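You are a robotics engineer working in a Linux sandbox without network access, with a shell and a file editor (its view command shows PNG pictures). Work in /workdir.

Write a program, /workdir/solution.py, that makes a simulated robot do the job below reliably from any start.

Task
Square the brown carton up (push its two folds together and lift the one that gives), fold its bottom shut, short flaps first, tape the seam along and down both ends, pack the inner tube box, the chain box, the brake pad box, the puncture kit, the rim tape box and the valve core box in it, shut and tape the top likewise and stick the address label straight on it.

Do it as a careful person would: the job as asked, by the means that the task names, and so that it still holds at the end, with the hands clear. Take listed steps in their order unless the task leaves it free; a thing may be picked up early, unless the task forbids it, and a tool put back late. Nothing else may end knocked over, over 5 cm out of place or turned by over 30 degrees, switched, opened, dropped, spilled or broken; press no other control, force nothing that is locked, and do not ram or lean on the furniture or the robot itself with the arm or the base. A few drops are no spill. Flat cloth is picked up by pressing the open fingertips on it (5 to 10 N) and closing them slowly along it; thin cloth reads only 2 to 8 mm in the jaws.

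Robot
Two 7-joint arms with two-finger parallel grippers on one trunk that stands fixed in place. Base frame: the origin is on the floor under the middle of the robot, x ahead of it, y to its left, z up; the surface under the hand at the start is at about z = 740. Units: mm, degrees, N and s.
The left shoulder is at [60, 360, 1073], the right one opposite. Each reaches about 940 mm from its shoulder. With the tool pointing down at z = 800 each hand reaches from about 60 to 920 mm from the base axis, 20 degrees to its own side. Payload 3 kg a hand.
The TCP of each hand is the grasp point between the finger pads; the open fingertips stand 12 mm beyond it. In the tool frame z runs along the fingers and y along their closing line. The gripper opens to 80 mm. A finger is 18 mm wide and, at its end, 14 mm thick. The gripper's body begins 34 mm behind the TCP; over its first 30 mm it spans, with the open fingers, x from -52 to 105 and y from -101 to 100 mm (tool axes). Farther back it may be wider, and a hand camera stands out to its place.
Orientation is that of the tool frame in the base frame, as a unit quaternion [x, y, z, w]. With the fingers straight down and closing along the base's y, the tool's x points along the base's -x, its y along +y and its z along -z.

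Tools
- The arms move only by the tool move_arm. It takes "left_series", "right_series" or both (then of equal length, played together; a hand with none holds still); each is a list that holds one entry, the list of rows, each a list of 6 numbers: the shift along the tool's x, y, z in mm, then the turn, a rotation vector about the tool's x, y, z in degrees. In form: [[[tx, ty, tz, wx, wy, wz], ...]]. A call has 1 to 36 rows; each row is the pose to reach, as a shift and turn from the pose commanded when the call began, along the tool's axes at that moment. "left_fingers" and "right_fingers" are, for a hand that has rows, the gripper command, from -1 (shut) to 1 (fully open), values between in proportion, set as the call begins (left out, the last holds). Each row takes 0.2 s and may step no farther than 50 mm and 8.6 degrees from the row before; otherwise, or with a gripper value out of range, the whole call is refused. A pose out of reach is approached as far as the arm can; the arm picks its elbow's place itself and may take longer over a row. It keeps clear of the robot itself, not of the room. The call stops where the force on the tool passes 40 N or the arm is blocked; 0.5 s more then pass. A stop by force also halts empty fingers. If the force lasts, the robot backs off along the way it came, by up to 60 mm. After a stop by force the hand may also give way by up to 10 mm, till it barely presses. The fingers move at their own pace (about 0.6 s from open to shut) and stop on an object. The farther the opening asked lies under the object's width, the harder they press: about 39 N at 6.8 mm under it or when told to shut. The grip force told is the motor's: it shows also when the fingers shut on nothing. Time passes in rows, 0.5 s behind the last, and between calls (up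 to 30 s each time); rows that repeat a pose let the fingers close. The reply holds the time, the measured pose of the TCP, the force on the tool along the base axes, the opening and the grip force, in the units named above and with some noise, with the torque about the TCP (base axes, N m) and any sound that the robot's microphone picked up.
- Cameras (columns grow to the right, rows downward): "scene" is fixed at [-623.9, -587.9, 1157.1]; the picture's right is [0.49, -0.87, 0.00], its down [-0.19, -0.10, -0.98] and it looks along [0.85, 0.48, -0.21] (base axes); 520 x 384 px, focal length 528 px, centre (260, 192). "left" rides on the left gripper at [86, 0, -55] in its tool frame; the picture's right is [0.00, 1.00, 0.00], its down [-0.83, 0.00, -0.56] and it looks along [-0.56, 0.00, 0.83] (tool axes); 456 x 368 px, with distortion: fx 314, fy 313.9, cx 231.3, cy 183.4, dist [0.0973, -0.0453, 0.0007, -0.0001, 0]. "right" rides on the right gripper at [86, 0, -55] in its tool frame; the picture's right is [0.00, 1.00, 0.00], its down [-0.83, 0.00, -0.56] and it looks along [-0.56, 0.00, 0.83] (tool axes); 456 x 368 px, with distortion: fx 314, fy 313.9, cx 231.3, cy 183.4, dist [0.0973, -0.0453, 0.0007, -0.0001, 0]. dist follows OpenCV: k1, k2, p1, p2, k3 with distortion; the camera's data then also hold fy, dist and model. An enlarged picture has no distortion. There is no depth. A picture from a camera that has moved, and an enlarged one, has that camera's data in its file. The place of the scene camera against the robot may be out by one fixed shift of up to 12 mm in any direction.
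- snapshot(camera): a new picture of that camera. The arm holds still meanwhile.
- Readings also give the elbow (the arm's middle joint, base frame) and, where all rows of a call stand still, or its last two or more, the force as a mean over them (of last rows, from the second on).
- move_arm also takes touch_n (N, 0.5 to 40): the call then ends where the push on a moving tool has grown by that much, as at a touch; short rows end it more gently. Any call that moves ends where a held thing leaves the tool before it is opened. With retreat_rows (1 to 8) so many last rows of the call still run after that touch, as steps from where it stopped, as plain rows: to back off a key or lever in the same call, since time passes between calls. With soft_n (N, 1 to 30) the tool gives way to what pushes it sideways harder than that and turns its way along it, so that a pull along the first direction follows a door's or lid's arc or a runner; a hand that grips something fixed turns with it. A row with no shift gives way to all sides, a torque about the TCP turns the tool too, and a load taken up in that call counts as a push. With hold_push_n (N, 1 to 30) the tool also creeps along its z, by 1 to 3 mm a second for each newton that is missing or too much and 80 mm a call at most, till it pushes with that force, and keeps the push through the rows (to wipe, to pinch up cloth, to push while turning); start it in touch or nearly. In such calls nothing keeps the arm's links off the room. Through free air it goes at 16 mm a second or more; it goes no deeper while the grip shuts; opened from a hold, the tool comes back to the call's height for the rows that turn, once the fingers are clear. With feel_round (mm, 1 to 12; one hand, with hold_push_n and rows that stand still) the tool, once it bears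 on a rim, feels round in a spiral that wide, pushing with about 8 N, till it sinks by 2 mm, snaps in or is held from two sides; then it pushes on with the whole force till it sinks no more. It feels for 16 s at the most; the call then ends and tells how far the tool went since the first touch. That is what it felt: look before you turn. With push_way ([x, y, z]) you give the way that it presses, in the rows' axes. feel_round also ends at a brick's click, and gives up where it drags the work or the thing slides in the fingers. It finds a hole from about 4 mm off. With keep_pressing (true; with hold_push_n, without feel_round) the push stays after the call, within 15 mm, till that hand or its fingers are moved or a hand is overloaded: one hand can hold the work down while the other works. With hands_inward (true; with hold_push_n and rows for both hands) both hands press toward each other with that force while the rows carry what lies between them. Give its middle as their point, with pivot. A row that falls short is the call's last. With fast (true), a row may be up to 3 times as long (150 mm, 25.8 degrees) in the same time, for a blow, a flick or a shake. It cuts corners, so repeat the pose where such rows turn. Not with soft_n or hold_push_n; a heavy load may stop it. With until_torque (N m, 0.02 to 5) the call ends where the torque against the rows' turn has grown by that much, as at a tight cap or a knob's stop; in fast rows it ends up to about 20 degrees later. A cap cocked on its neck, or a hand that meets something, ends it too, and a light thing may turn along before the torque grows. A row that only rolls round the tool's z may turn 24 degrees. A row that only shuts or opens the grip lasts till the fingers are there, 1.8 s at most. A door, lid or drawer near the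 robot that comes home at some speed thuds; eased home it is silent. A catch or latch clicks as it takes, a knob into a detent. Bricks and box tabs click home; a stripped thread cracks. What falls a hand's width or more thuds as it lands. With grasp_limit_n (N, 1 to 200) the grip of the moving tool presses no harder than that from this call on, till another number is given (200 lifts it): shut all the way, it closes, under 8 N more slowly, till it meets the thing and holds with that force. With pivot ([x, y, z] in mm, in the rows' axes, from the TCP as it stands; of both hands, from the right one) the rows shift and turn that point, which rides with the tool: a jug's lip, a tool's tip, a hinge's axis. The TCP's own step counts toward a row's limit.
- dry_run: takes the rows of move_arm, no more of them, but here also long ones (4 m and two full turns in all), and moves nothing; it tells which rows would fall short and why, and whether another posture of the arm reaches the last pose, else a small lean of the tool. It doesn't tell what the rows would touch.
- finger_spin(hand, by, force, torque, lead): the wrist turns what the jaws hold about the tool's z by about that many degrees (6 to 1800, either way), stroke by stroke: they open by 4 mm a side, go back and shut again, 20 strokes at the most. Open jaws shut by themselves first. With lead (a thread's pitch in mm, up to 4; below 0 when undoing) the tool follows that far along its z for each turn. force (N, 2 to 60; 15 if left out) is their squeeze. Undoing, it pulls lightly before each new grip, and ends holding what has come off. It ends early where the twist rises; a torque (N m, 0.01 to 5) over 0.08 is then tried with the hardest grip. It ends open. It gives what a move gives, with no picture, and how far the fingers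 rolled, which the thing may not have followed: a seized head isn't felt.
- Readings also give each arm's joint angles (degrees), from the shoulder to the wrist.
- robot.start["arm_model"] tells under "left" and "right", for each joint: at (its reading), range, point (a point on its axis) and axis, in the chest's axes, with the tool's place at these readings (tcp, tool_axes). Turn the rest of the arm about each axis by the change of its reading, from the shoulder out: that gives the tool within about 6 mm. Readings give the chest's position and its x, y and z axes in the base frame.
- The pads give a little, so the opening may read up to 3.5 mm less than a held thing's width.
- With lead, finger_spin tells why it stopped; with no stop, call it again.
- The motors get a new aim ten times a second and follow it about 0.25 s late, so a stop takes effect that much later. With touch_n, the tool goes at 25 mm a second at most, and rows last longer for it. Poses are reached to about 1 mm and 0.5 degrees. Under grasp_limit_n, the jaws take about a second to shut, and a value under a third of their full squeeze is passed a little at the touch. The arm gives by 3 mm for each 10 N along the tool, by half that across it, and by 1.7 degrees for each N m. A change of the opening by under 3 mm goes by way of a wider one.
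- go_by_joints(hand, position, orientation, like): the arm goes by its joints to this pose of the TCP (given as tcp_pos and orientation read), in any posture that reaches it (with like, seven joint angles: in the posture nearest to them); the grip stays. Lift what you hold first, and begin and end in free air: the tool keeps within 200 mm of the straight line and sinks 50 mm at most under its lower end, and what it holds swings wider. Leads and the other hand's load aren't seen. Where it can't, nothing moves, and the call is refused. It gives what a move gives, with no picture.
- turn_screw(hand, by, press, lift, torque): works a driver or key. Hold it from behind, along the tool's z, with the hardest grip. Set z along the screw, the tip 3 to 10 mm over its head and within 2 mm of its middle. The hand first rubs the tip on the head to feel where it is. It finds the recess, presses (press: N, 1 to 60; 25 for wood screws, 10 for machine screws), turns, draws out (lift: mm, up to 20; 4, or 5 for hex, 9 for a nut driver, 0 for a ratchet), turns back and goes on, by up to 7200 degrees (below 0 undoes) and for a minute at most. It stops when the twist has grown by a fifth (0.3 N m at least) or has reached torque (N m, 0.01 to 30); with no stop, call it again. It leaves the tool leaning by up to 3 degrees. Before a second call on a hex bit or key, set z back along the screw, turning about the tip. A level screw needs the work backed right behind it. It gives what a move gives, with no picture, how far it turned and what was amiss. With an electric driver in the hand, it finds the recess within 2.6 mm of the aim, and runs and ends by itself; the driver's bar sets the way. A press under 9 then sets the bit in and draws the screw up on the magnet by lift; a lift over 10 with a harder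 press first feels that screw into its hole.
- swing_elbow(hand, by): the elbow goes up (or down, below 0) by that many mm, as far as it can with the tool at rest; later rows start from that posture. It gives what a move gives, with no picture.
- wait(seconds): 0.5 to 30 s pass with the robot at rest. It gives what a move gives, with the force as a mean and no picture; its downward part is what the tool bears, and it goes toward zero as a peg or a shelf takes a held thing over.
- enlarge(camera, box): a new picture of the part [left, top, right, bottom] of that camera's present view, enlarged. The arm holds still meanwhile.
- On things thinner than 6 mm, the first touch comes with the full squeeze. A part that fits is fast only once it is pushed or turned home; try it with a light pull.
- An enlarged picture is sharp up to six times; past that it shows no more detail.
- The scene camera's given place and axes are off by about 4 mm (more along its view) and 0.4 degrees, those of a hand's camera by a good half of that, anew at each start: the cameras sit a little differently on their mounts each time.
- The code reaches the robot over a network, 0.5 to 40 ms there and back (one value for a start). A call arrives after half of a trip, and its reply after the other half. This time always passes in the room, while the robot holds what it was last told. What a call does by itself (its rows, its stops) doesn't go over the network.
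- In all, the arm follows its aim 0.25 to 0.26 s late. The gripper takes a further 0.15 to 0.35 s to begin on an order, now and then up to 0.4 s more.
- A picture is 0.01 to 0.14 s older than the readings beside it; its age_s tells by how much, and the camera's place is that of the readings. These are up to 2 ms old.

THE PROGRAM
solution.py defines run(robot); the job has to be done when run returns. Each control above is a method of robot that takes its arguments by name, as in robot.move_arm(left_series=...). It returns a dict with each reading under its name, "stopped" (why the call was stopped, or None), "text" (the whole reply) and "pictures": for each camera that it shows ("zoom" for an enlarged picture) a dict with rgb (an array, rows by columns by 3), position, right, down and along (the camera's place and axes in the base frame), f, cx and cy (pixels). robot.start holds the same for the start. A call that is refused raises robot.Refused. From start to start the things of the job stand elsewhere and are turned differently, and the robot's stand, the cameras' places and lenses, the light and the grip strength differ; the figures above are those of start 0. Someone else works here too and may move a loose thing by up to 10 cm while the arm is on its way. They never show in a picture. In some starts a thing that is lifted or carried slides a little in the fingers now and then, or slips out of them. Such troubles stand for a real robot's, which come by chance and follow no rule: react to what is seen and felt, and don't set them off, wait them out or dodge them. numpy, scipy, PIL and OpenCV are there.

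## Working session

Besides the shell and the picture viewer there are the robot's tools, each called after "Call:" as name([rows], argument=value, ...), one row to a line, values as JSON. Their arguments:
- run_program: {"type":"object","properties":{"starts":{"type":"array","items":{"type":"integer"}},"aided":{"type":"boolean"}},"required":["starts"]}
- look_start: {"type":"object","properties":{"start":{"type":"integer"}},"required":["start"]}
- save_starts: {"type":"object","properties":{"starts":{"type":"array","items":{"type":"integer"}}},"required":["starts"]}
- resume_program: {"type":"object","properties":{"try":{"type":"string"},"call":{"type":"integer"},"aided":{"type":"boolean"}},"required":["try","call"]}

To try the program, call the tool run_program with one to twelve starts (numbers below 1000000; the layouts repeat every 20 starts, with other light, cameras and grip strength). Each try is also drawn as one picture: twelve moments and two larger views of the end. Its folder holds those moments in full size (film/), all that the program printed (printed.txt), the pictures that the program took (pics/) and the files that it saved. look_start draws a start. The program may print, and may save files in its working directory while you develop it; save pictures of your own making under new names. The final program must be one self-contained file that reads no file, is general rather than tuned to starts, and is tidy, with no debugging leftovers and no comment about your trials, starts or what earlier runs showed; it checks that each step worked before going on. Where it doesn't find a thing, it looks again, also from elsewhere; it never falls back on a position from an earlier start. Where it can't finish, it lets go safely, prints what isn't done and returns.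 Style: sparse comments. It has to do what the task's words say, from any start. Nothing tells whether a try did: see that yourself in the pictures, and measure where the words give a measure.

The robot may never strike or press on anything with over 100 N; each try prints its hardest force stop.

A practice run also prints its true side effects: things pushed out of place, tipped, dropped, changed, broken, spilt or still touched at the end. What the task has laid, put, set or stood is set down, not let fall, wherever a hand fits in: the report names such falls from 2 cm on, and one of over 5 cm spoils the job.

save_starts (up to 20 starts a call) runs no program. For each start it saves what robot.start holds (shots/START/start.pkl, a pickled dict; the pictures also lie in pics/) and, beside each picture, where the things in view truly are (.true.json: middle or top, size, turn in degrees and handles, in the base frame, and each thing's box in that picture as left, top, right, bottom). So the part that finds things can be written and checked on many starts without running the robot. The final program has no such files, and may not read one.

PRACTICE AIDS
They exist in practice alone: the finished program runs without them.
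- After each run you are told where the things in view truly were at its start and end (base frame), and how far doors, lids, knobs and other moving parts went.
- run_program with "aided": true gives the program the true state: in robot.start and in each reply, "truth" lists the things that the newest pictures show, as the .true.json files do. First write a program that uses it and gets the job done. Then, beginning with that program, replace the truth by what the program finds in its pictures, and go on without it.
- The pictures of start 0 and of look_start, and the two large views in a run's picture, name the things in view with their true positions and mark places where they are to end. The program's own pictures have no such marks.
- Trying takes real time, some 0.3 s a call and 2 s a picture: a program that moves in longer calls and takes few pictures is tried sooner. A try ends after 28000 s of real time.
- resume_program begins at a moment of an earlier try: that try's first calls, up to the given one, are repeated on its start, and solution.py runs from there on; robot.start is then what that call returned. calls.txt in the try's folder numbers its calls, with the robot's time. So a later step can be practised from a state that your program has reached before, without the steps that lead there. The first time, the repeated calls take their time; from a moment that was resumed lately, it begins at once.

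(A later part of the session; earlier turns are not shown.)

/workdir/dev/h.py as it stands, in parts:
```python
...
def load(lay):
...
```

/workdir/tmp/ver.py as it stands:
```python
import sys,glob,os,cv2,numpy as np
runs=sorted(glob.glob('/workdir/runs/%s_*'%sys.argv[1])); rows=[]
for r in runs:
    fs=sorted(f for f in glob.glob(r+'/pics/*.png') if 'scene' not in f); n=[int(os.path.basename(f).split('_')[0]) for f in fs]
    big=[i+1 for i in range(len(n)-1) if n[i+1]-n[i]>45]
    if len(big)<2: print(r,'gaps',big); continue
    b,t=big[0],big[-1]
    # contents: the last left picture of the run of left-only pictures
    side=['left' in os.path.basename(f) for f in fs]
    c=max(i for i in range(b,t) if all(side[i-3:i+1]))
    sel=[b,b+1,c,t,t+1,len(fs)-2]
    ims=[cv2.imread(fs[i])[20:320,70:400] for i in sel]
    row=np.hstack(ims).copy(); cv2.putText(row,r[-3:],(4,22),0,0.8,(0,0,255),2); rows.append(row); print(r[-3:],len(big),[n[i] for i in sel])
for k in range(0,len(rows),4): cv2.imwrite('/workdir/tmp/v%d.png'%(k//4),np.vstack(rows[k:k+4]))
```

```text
truly, at the start (base frame, mm): inner tube box middle [412.0, 304.0, 761.0], turned 0.0 degrees; brown carton inside top [623.0, 91.0, 818.0], turned 175.0 degrees; chain box middle [429.0, 431.0, 754.0], turned -27.0 degrees; brake pad box middle [334.0, 416.0, 755.0], turned -89.0 degrees; puncture kit middle [533.0, 292.0, 751.0], turned -79.0 degrees; rim tape box middle [613.0, 366.0, 752.0], turned -67.0 degrees; valve core box middle [750.0, 275.0, 752.0], turned 67.0 degrees; address label middle [434.0, -404.0, 815.0], turned -102.0 degrees; brown carton back top flap middle [463.0, -30.0, 751.0], turned to 0.0 degrees (shut 90.0, open 0.0); brown carton back wall middle [470.0, 59.0, 751.0], turned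 to 178.0 degrees (shut 90.0, open 0.0); brown carton front top flap middle [612.0, -42.0, 742.0], turned to 0.0 degrees (shut 90.0, open 0.0); brown carton left top flap middle [647.0, -41.0, 748.0], turned to 0.0 degrees (shut 90.0, open 0.0); red tape gun middle [490.0, -250.0, 769.0], turned 1.0 degrees; brown carton left wall middle [654.0, 43.0, 748.0], turned to 2.0 degrees (shut 90.0, open 0.0); brown carton back bottom flap middle [477.0, 147.0, 751.0], turned to 0.0 degrees (shut 90.0, open 0.0); brown carton right bottom flap middle [442.0, 146.0, 744.0], turned to -0.0 degrees (shut 90.0, open 0.0)
truly, at the end (base frame, mm): brown carton middle [557.0, 19.0, 792.0], turned -163.0 degrees; address label middle [544.0, 62.0, 845.0], turned -73.0 degrees; brown carton front top flap middle [546.0, 55.0, 843.0], turned to 90.2 degrees (shut 90.0, open 0.0); brown carton back top flap middle [521.0, 128.0, 843.0], turned to 90.1 degrees (shut 90.0, open 0.0); brown carton right top flap middle [463.0, 71.0, 839.0], turned to 89.9 degrees (shut 90.0, open 0.0); brown carton left top flap middle [604.0, 113.0, 839.0], turned to 89.9 degrees (shut 90.0, open 0.0); brown carton back wall middle [509.0, 165.0, 792.0], turned to 91.1 degrees (shut 90.0, open 0.0); brown carton right wall middle [426.0, 59.0, 792.0], turned to 88.9 degrees (shut 90.0, open 0.0); brown carton left wall middle [640.0, 125.0, 792.0], turned to 88.9 degrees (shut 90.0, open 0.0); red tape gun middle [504.0, -282.0, 769.0], turned -2.0 degrees; sprocket spacer middle [603.0, 505.0, 755.0], turned -90.0 degrees; leaflet middle [870.0, -9.0, 873.0], turned -84.0 degrees
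truly, parts that move: brown carton back top flap turns from 90 (shut) to 0 (open) degrees: 0 at the start, -116.1 to 90.3 on the way, 90.1 at the end; brown carton back wall turns from 90 (shut) to 0 (open) degrees: 178 at the start, 45.9 to 178 on the way, 91.1 at the end; brown carton front top flap turns from 90 (shut) to 0 (open) degrees: 0 at the start, -116.9 to 90.5 on the way, 90.2 at the end; brown carton left top flap turns from 90 (shut) to 0 (open) degrees: 0 at the start, -123.8 to 131.9 on the way, 89.9 at the end; brown carton left wall turns from 90 (shut) to 0 (open) degrees: 2 at the start, 2 to 134.1 on the way, 88.9 at the end; brown carton back bottom flap turns from 90 (shut) to 0 (open) degrees: 0 at the start, 0 to 90.3 on the way, 90 at the end; brown carton right bottom flap turns from 90 (shut) to 0 (open) degrees: -0 at the start, -0 to 162.2 on the way, 89.7 at the end; brown carton front bottom flap turns from 90 (shut) to 0 (open) degrees: 0 at the start, 0 to 90.3 on the way, 90 at the end
tape the bottom: stopped in row 6 (right hand): the force on the tool passed its limit at 40 N (the readings are from after the stop); the commanded pose is now the measured one
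The carton is packed, taped and labelled.

start 586: the program ran to its end; ended at 783 s after 463 calls; force stops 0; side effects: none; picture: runs/103_start586/film.png
truly, at the start (base frame, mm): brown carton middle [523.0, 50.0, 742.0], turned -90.0 degrees; inner tube box middle [485.0, 224.0, 761.0], turned -27.0 degrees; brown carton inside top [478.0, 50.0, 818.0], turned -90.0 degrees; chain box middle [431.0, 352.0, 754.0], turned 154.0 degrees; brake pad box middle [736.0, 32.0, 755.0], turned -70.0 degrees; puncture kit middle [566.0, 339.0, 751.0], turned -139.0 degrees; rim tape box middle [756.0, 309.0, 752.0], turned 124.0 degrees; valve core box middle [705.0, 174.0, 752.0], turned -65.0 degrees; address label middle [523.0, -460.0, 815.0], turned -90.0 degrees; brown carton back wall middle [523.0, -100.0, 751.0], turned to 178.0 degrees (shut 90.0, open 0.0); brown carton right wall middle [523.0, -135.0, 744.0], turned to 2.0 degrees (shut 90.0, open 0.0); brown carton back top flap middle [612.0, -100.0, 751.0], turned to 0.0 degrees (shut 90.0, open 0.0); brown carton right bottom flap middle [438.0, -135.0, 744.0], turned to -0.0 degrees (shut 90.0, open 0.0); brown carton back bottom flap middle [434.0, -100.0, 751.0], turned to 0.0 degrees (shut 90.0, open 0.0); red tape gun middle [552.0, -304.0, 769.0], turned 0.0 degrees; brown carton front top flap middle [612.0, 50.0, 742.0], turned to 0.0 degrees (shut 90.0, open 0.0)
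truly, at the end (base frame, mm): brown carton middle [538.0, 16.0, 792.0], turned -162.0 degrees; address label middle [534.0, 60.0, 845.0], turned -71.0 degrees; brown carton front top flap middle [527.0, 52.0, 843.0], turned to 90.1 degrees (shut 90.0, open 0.0); brown carton back top flap middle [503.0, 126.0, 843.0], turned to 90.1 degrees (shut 90.0, open 0.0); brown carton right top flap middle [445.0, 67.0, 839.0], turned to 89.8 degrees (shut 90.0, open 0.0); brown carton left top flap middle [585.0, 111.0, 839.0], turned to 89.8 degrees (shut 90.0, open 0.0); brown carton back wall middle [491.0, 162.0, 792.0], turned to 90.3 degrees (shut 90.0, open 0.0); brown carton right wall middle [408.0, 55.0, 792.0], turned to 89.7 degrees (shut 90.0, open 0.0); brown carton left wall middle [621.0, 123.0, 792.0], turned to 89.7 degrees (shut 90.0, open 0.0); red tape gun middle [545.0, -320.0, 769.0], turned -2.0 degrees; sprocket spacer middle [653.0, 455.0, 755.0], turned -90.0 degrees
truly, parts that move: brown carton back wall turns from 90 (shut) to 0 (open) degrees: 178 at the start, 46.1 to 178 on the way, 90.3 at the end; brown carton right wall turns from 90 (shut) to 0 (open) degrees: 2 at the start, 2 to 133.9 on the way, 89.7 at the end; brown carton back top flap turns from 90 (shut) to 0 (open) degrees: 0 at the start, -117 to 90.3 on the way, 90.1 at the end; brown carton right bottom flap turns from 90 (shut) to 0 (open) degrees: -0 at the start, -0 to 161.6 on the way, 89.7 at the end; brown carton back bottom flap turns from 90 (shut) to 0 (open) degrees: 0 at the start, 0 to 90.2 on the way, 90 at the end; brown carton front top flap turns from 90 (shut) to 0 (open) degrees: 0 at the start, -117.8 to 90.3 on the way, 90.1 at the end; brown carton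 right top flap turns from 90 (shut) to 0 (open) degrees: -0 at the start, -122 to 133.5 on the way, 89.8 at the end; brown carton left wall turns from 90 (shut) to 0 (open) degrees: 2 at the start, 2 to 133.9 on the way, 89.7 at the end
The carton is packed, taped and labelled.

start 587: the program ran to its end; ended at 797 s after 457 calls; force stops 0; side effects: none; picture: runs/103_start587/film.png
truly, at the start (base frame, mm): brown carton middle [523.0, 50.0, 742.0], turned -90.0 degrees; inner tube box middle [421.0, 241.0, 761.0], turned -175.0 degrees; brown carton inside top [478.0, 50.0, 818.0], turned -90.0 degrees; chain box middle [464.0, 352.0, 754.0], turned -82.0 degrees; brake pad box middle [733.0, 84.0, 755.0], turned -125.0 degrees; puncture kit middle [541.0, 359.0, 751.0], turned 92.0 degrees; rim tape box middle [610.0, 285.0, 752.0], turned 105.0 degrees; valve core box middle [765.0, 272.0, 752.0], turned 12.0 degrees; address label middle [523.0, -460.0, 815.0], turned -90.0 degrees; brown carton back wall middle [523.0, -100.0, 751.0], turned to 178.0 degrees (shut 90.0, open 0.0); brown carton back bottom flap middle [434.0, -100.0, 751.0], turned to 0.0 degrees (shut 90.0, open 0.0); brown carton front bottom flap middle [434.0, 50.0, 742.0], turned to 0.0 degrees (shut 90.0, open 0.0); brown carton back top flap middle [612.0, -100.0, 751.0], turned to 0.0 degrees (shut 90.0, open 0.0); brown carton left wall middle [523.0, 85.0, 748.0], turned to 2.0 degrees (shut 90.0, open 0.0); brown carton left bottom flap middle [438.0, 85.0, 748.0], turned to 0.0 degrees (shut 90.0, open 0.0); brown carton front top flap middle [612.0, 50.0, 742.0], turned to 0.0 degrees (shut 90.0, open 0.0)
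truly, at the end (base frame, mm): brown carton middle [518.0, 17.0, 792.0], turned -163.0 degrees; address label middle [516.0, 61.0, 845.0], turned -73.0 degrees; brown carton front top flap middle [507.0, 54.0, 843.0], turned to 90.2 degrees (shut 90.0, open 0.0); brown carton back top flap middle [484.0, 128.0, 843.0], turned to 90.2 degrees (shut 90.0, open 0.0); brown carton right top flap middle [425.0, 69.0, 839.0], turned to 89.9 degrees (shut 90.0, open 0.0); brown carton left top flap middle [566.0, 112.0, 839.0], turned to 89.9 degrees (shut 90.0, open 0.0); brown carton back wall middle [472.0, 164.0, 792.0], turned to 90.2 degrees (shut 90.0, open 0.0); brown carton right wall middle [388.0, 58.0, 792.0], turned to 89.8 degrees (shut 90.0, open 0.0); brown carton left wall middle [602.0, 124.0, 792.0], turned to 89.8 degrees (shut 90.0, open 0.0); red tape gun middle [554.0, -318.0, 769.0], turned 0.0 degrees; sprocket spacer middle [653.0, 455.0, 755.0], turned -90.0 degrees
truly, parts that move: brown carton back wall turns from 90 (shut) to 0 (open) degrees: 178 at the start, 45.4 to 178 on the way, 90.2 at the end; brown carton back bottom flap turns from 90 (shut) to 0 (open) degrees: 0 at the start, 0 to 90.3 on the way, 90 at the end; brown carton front bottom flap turns from 90 (shut) to 0 (open) degrees: 0 at the start, 0 to 90.3 on the way, 90 at the end; brown carton back top flap turns from 90 (shut) to 0 (open) degrees: 0 at the start, -118.7 to 90.3 on the way, 90.2 at the end; brown carton left wall turns from 90 (shut) to 0 (open) degrees: 2 at the start, 2 to 134.6 on the way, 89.8 at the end; brown carton left bottom flap turns from 90 (shut) to 0 (open) degrees: 0 at the start, 0 to 160.6 on the way, 89.7 at the end; brown carton front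 top flap turns from 90 (shut) to 0 (open) degrees: 0 at the start, -118.1 to 90.3 on the way, 90.2 at the end; brown carton right bottom flap turns from 90 (shut) to 0 (open) degrees: -0 at the start, -0 to 163.8 on the way, 89.7 at the end
The carton is packed, taped and labelled.

start 588: the program ran to its end; ended at 827 s after 484 calls; force stops 0; side effects: none; picture: runs/103_start588/film.png
truly, at the start (base frame, mm): brown carton middle [573.0, 200.0, 742.0], turned -90.0 degrees; inner tube box middle [611.0, 465.0, 761.0], turned 97.0 degrees; brown carton inside top [528.0, 200.0, 818.0], turned -90.0 degrees; chain box middle [498.0, 470.0, 754.0], turned 3.0 degrees; brake pad box middle [804.0, 486.0, 755.0], turned -163.0 degrees; puncture kit middle [757.0, 402.0, 751.0], turned -172.0 degrees; rim tape box middle [759.0, 306.0, 752.0], turned 70.0 degrees; valve core box middle [705.0, 512.0, 752.0], turned 98.0 degrees; address label middle [573.0, -310.0, 815.0], turned -90.0 degrees; brown carton back wall middle [573.0, 50.0, 751.0], turned to 178.0 degrees (shut 90.0, open 0.0); brown carton back bottom flap middle [484.0, 50.0, 751.0], turned to 0.0 degrees (shut 90.0, open 0.0); brown carton back top flap middle [662.0, 50.0, 751.0], turned to 0.0 degrees (shut 90.0, open 0.0); red tape gun middle [602.0, -155.0, 769.0], turned 0.0 degrees; brown carton front bottom flap middle [484.0, 200.0, 742.0], turned to 0.0 degrees (shut 90.0, open 0.0); brown carton front top flap middle [662.0, 200.0, 742.0], turned to 0.0 degrees (shut 90.0, open 0.0); brown carton left bottom flap middle [488.0, 235.0, 748.0], turned to 0.0 degrees (shut 90.0, open 0.0)
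truly, at the end (base frame, mm): brown carton middle [547.0, 65.0, 792.0], turned -164.0 degrees; address label middle [534.0, 102.0, 845.0], turned -74.0 degrees; brown carton back top flap middle [511.0, 175.0, 843.0], turned to 90.1 degrees (shut 90.0, open 0.0); brown carton front top flap middle [537.0, 102.0, 843.0], turned to 90.2 degrees (shut 90.0, open 0.0); brown carton left top flap middle [595.0, 158.0, 839.0], turned to 89.9 degrees (shut 90.0, open 0.0); brown carton right top flap middle [453.0, 119.0, 839.0], turned to 89.9 degrees (shut 90.0, open 0.0); brown carton back wall middle [500.0, 211.0, 792.0], turned to 91.7 degrees (shut 90.0, open 0.0); brown carton left wall middle [631.0, 170.0, 792.0], turned to 88.3 degrees (shut 90.0, open 0.0); brown carton right wall middle [416.0, 107.0, 792.0], turned to 88.3 degrees (shut 90.0, open 0.0); red tape gun middle [608.0, -165.0, 769.0], turned 2.0 degrees; label feeder middle [599.0, -310.0, 777.0], turned -90.0 degrees
truly, parts that move: brown carton back wall turns from 90 (shut) to 0 (open) degrees: 178 at the start, 47.1 to 178 on the way, 91.7 at the end; brown carton back bottom flap turns from 90 (shut) to 0 (open) degrees: 0 at the start, 0 to 90.2 on the way, 90 at the end; brown carton back top flap turns from 90 (shut) to 0 (open) degrees: 0 at the start, -121.8 to 90.3 on the way, 90.1 at the end; brown carton front bottom flap turns from 90 (shut) to 0 (open) degrees: 0 at the start, 0 to 90.3 on the way, 90 at the end; brown carton front top flap turns from 90 (shut) to 0 (open) degrees: 0 at the start, -113.8 to 90.3 on the way, 90.2 at the end; brown carton left bottom flap turns from 90 (shut) to 0 (open) degrees: 0 at the start, 0 to 164.2 on the way, 89.7 at the end; brown carton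 left wall turns from 90 (shut) to 0 (open) degrees: 2 at the start, 2 to 132.9 on the way, 88.3 at the end; brown carton left top flap turns from 90 (shut) to 0 (open) degrees: 0 at the start, -121.9 to 133.8 on the way, 89.9 at the end
pack the chain box: stopped in row 5 (left hand): the held thing left the tool; the commanded pose is now the measured one
fold the short top flaps: the short flaps do not stay down
The carton is packed, taped and labelled.

start 589: the program ran to its end; ended at 888 s after 529 calls; force stops 0; side effects: none; picture: runs/103_start589/film.png
truly, at the start (base frame, mm): brown carton middle [548.0, 39.0, 742.0], turned -89.0 degrees; inner tube box middle [458.0, 243.0, 761.0], turned 160.0 degrees; brown carton inside top [503.0, 38.0, 818.0], turned -89.0 degrees; chain box middle [603.0, 344.0, 754.0], turned 57.0 degrees; brake pad box middle [655.0, 219.0, 755.0], turned -19.0 degrees; puncture kit middle [722.0, 102.0, 751.0], turned 87.0 degrees; rim tape box middle [503.0, 363.0, 752.0], turned 92.0 degrees; valve core box middle [706.0, 355.0, 752.0], turned 22.0 degrees; address label middle [607.0, -446.0, 815.0], turned -95.0 degrees; brown carton back wall middle [551.0, -111.0, 751.0], turned to 178.0 degrees (shut 90.0, open 0.0); brown carton back top flap middle [640.0, -109.0, 751.0], turned to 0.0 degrees (shut 90.0, open 0.0); brown carton right wall middle [552.0, -147.0, 744.0], turned to 2.0 degrees (shut 90.0, open 0.0); brown carton back bottom flap middle [462.0, -113.0, 751.0], turned to 0.0 degrees (shut 90.0, open 0.0); brown carton right bottom flap middle [467.0, -148.0, 744.0], turned to -0.0 degrees (shut 90.0, open 0.0); red tape gun middle [606.0, -285.0, 769.0], turned 6.0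 degrees; brown carton left wall middle [547.0, 74.0, 748.0], turned to 2.0 degrees (shut 90.0, open 0.0)
truly, at the end (base frame, mm): brown carton middle [543.0, 17.0, 792.0], turned -163.0 degrees; address label middle [531.0, 52.0, 845.0], turned -72.0 degrees; brown carton back top flap middle [508.0, 127.0, 843.0], turned to 90.1 degrees (shut 90.0, open 0.0); brown carton front top flap middle [533.0, 54.0, 843.0], turned to 90.2 degrees (shut 90.0, open 0.0); brown carton left top flap middle [591.0, 111.0, 839.0], turned to 89.9 degrees (shut 90.0, open 0.0); brown carton right top flap middle [450.0, 70.0, 839.0], turned to 89.9 degrees (shut 90.0, open 0.0); brown carton back wall middle [497.0, 164.0, 792.0], turned to 91.1 degrees (shut 90.0, open 0.0); brown carton left wall middle [628.0, 122.0, 792.0], turned to 88.9 degrees (shut 90.0, open 0.0); brown carton right wall middle [413.0, 59.0, 792.0], turned to 88.9 degrees (shut 90.0, open 0.0); red tape gun middle [608.0, -289.0, 769.0], turned 1.0 degrees; sprocket spacer middle [653.0, 455.0, 755.0], turned -90.0 degrees
truly, parts that move: brown carton back wall turns from 90 (shut) to 0 (open) degrees: 178 at the start, 45.2 to 178 on the way, 91.1 at the end; brown carton back top flap turns from 90 (shut) to 0 (open) degrees: 0 at the start, -111.8 to 90.3 on the way, 90.1 at the end; brown carton right wall turns from 90 (shut) to 0 (open) degrees: 2 at the start, 2 to 134.8 on the way, 88.9 at the end; brown carton back bottom flap turns from 90 (shut) to 0 (open) degrees: 0 at the start, 0 to 90.3 on the way, 90 at the end; brown carton right bottom flap turns from 90 (shut) to 0 (open) degrees: -0 at the start, -0 to 163.2 on the way, 89.7 at the end; brown carton left wall turns from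 90 (shut) to 0 (open) degrees: 2 at the start, 2 to 134.8 on the way, 88.9 at the end; brown carton left bottom flap turns from 90 (shut) to 0 (open) degrees: 0 at the start, 0 to 164.3 on the way, 89.7 at the end; brown carton left top flap turns from 90 (shut) to 0 (open) degrees: 0 at the start, -126.5 to 134.9 on the way, 89.9 at the end
pack the puncture kit: stopped in row 6 (left hand): the held thing left the tool; the commanded pose is now the measured one
pack the puncture kit: the fingers do not get round the puncture kit
pack the chain box: stopped in row 5 (left hand): the held thing left the tool; the commanded pose is now the measured one
The carton is packed, taped and labelled.
```

```bash
cd /workdir; rm -f tmp/v?.png; timeout 40 python3 tmp/ver.py 103; cmp solution.py tmp/final_103.py && cmp solution.py runs/103_start580/solution.py && echo same; grep -n "open(\|pickle\|truth" solution.py
```

```text
sameTraceback (most recent call last):
  File "/workdir/tmp/ver.py", line 10, in <module>
    c=max(i for i in range(b,t) if all(side[i-3:i+1]))
ValueError: max() iterable argument is empty
```

View /workdir/tmp/v0.png

```text
The path /workdir/tmp/v0.png does not exist. Please provide a valid path.
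```

View /workdir/tmp/v1.png

```text
The path /workdir/tmp/v1.png does not exist. Please provide a valid path.
```

View /workdir/tmp/v2.png

```text
The path /workdir/tmp/v2.png does not exist. Please provide a valid path.
```

View /workdir/runs/103_start582/film.png

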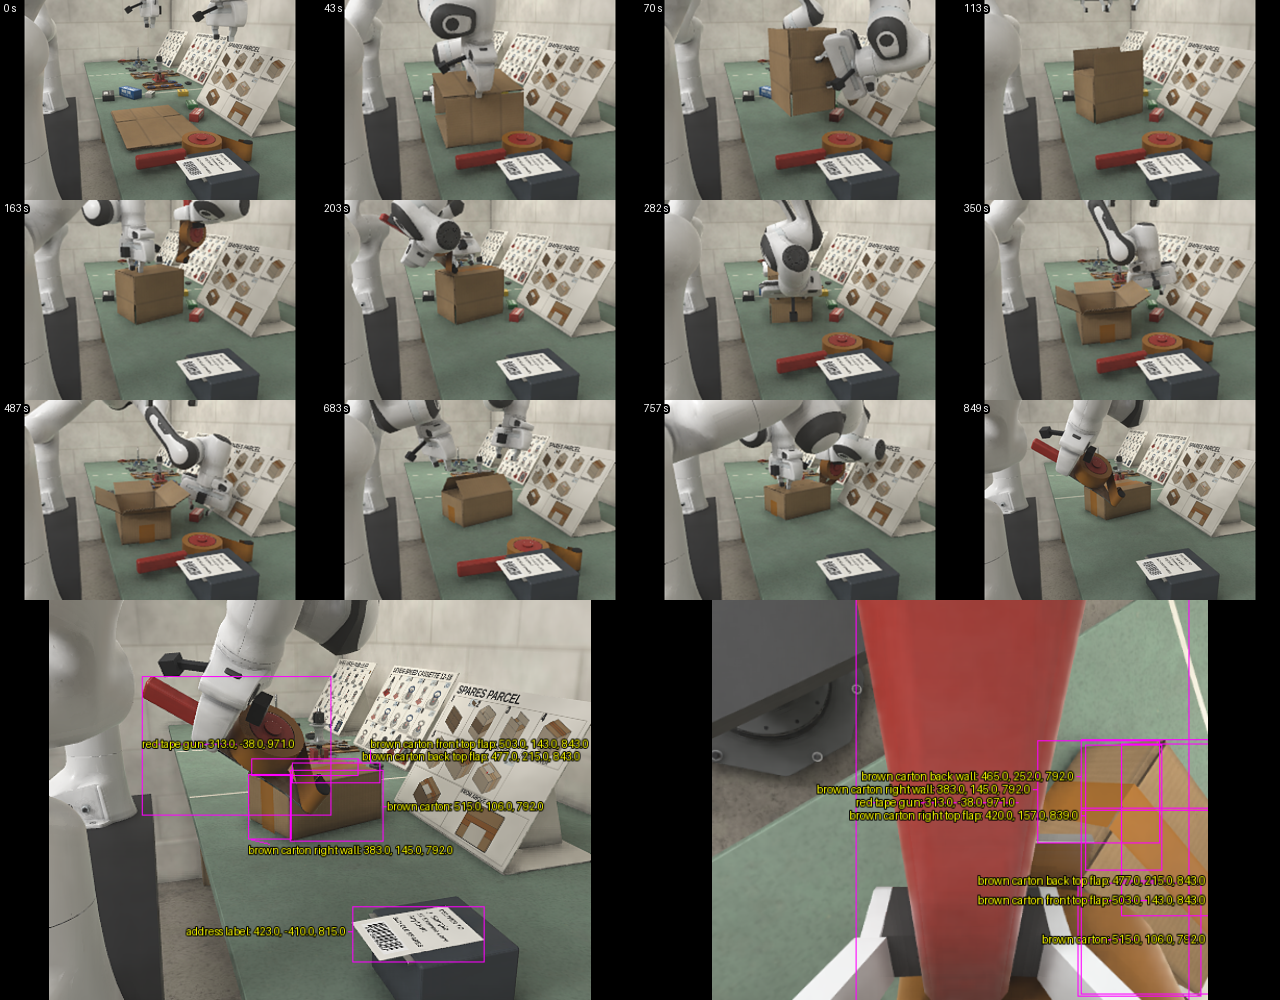

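```bash
cd /workdir && python3 - <<'E'
s=open('tmp/ver.py').read()
s=s.replace("c=max(i for i in range(b,t) if all(side[i-3:i+1]))","import json; al=[json.load(open(f[:-3]+'json'))['along'][2] for f in fs]; c=max(i for i in range(b,t) if side[i] and abs(al[i]+0.9903)<0.003); b=max(i for i in big if i<c)")
s=s.replace("for r in runs:","for r in [r for r in runs if not r.endswith('582')]:")
open('tmp/ver.py','w').write(s)
E
timeout 40 python3 tmp/ver.py 103
```

```text
544 2 [185, 186, 364, 516, 517, 556]
580 2 [201, 202, 353, 478, 479, 518]
581 2 [199, 200, 354, 482, 483, 521]
583 2 [198, 199, 355, 480, 481, 520]
584 2 [184, 185, 342, 468, 469, 508]
585 2 [285, 286, 437, 564, 565, 603]
586 2 [193, 194, 349, 473, 474, 513]
587 2 [184, 185, 341, 466, 467, 506]
588 2 [188, 189, 360, 496, 497, 535]
589 2 [197, 198, 420, 542, 543, 581]
```

View /workdir/tmp/v0.png

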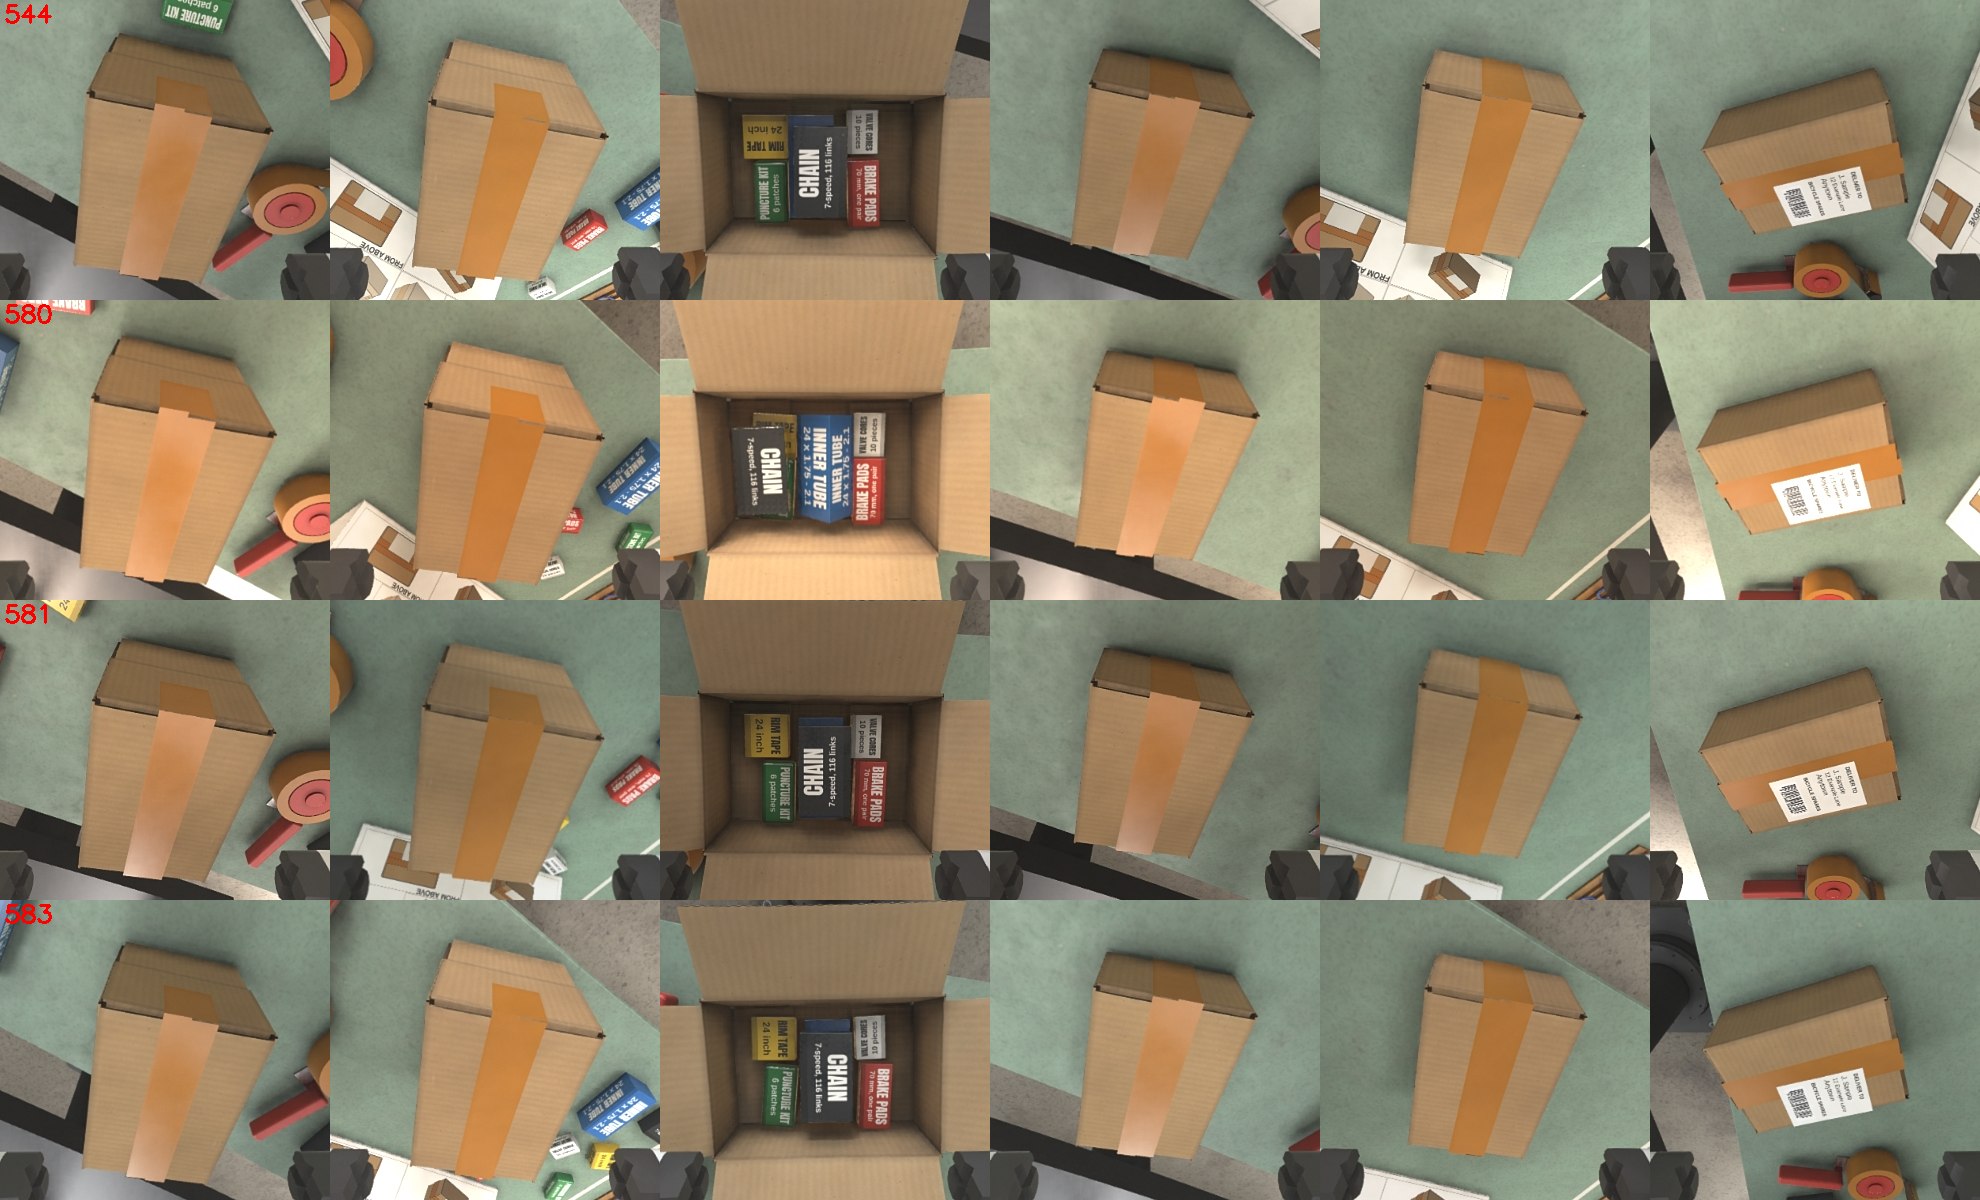

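View /workdir/tmp/v1.png

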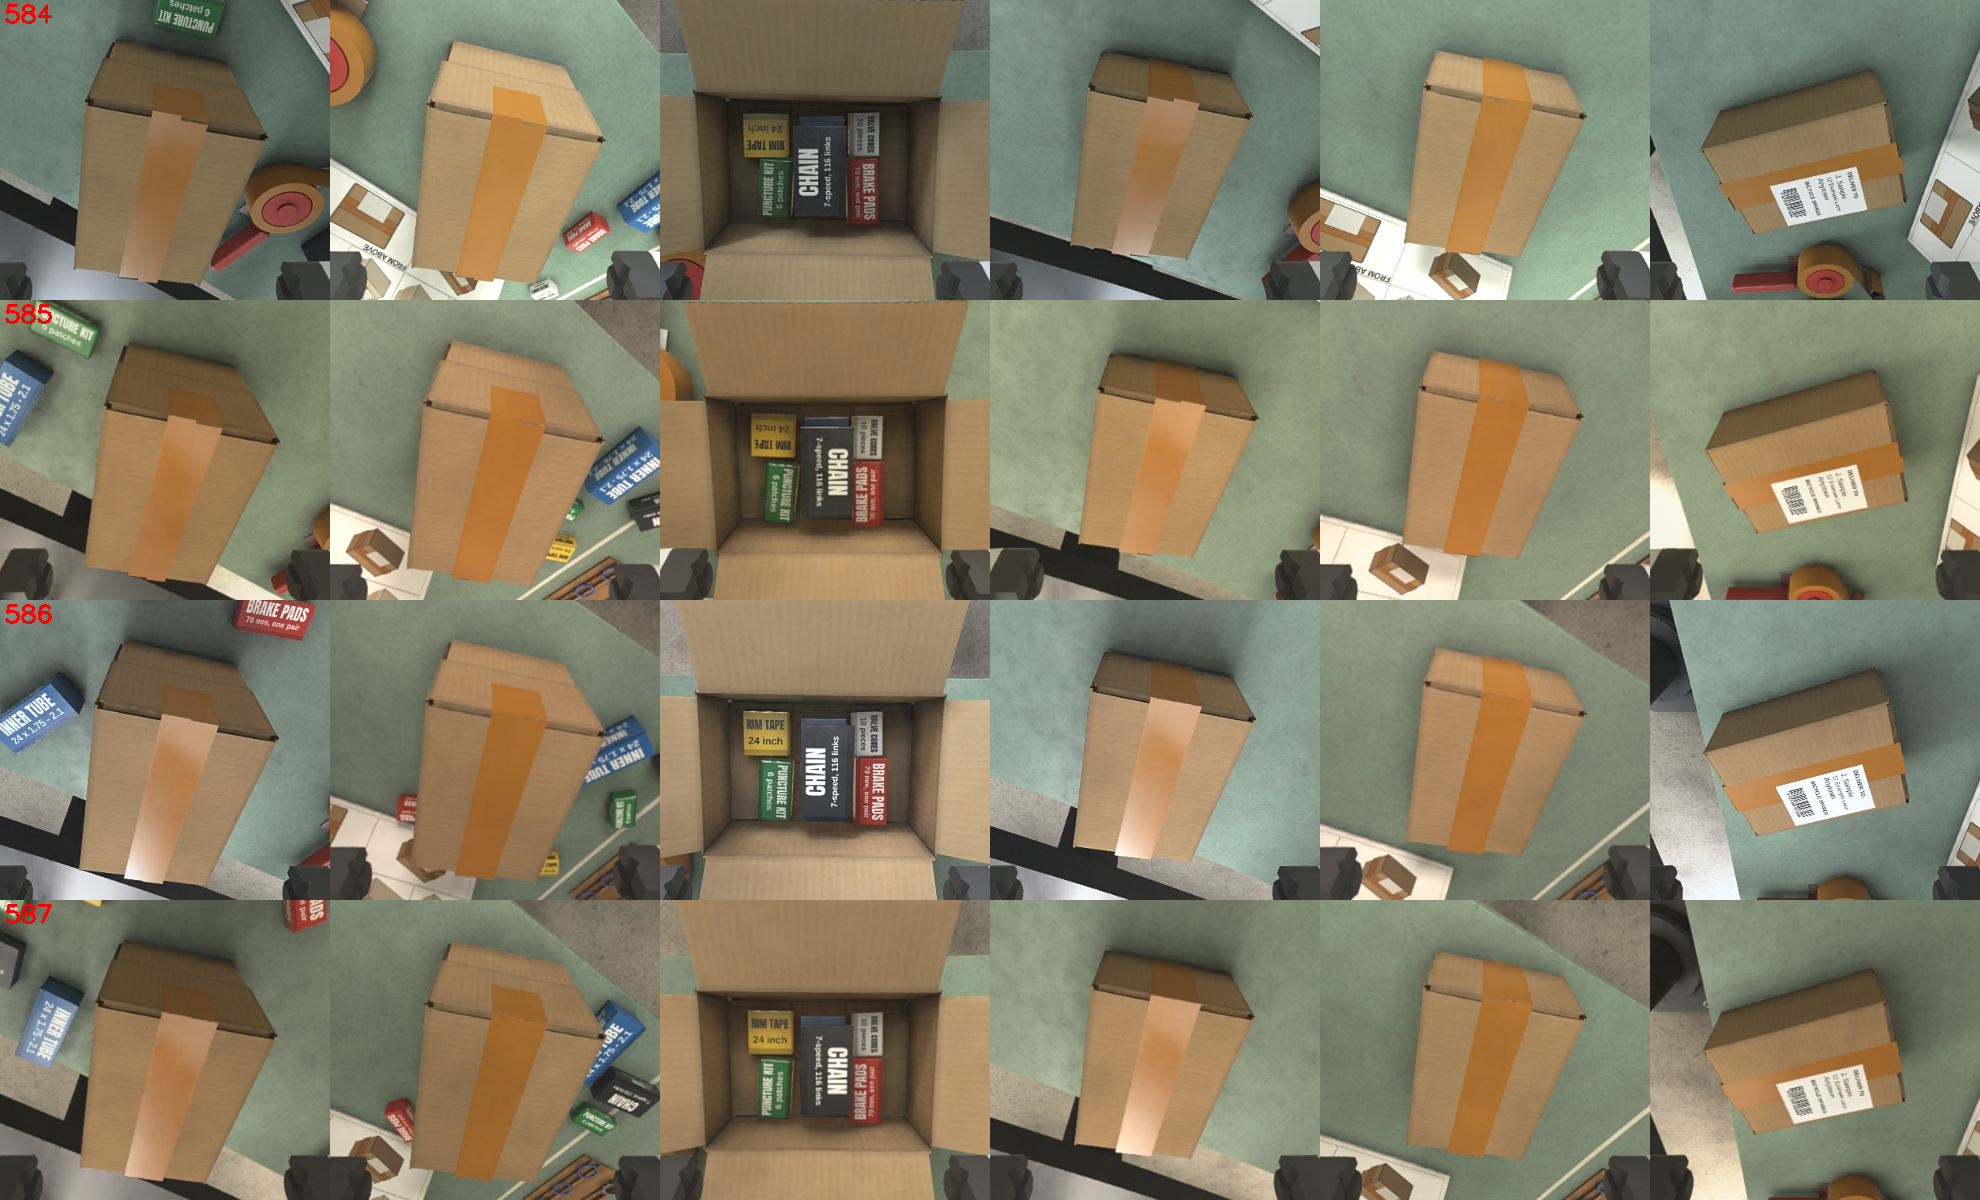

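View /workdir/tmp/v2.png

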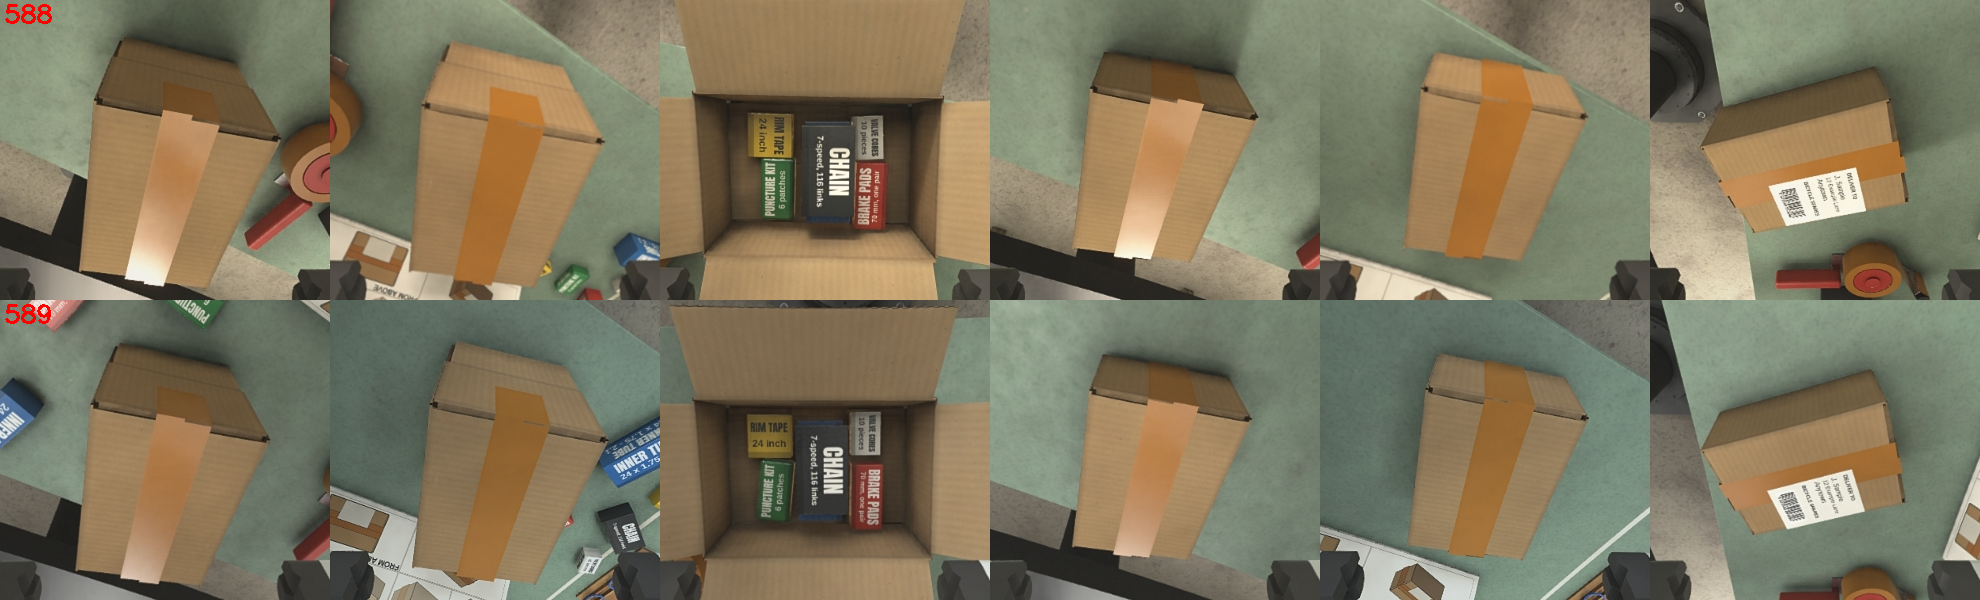

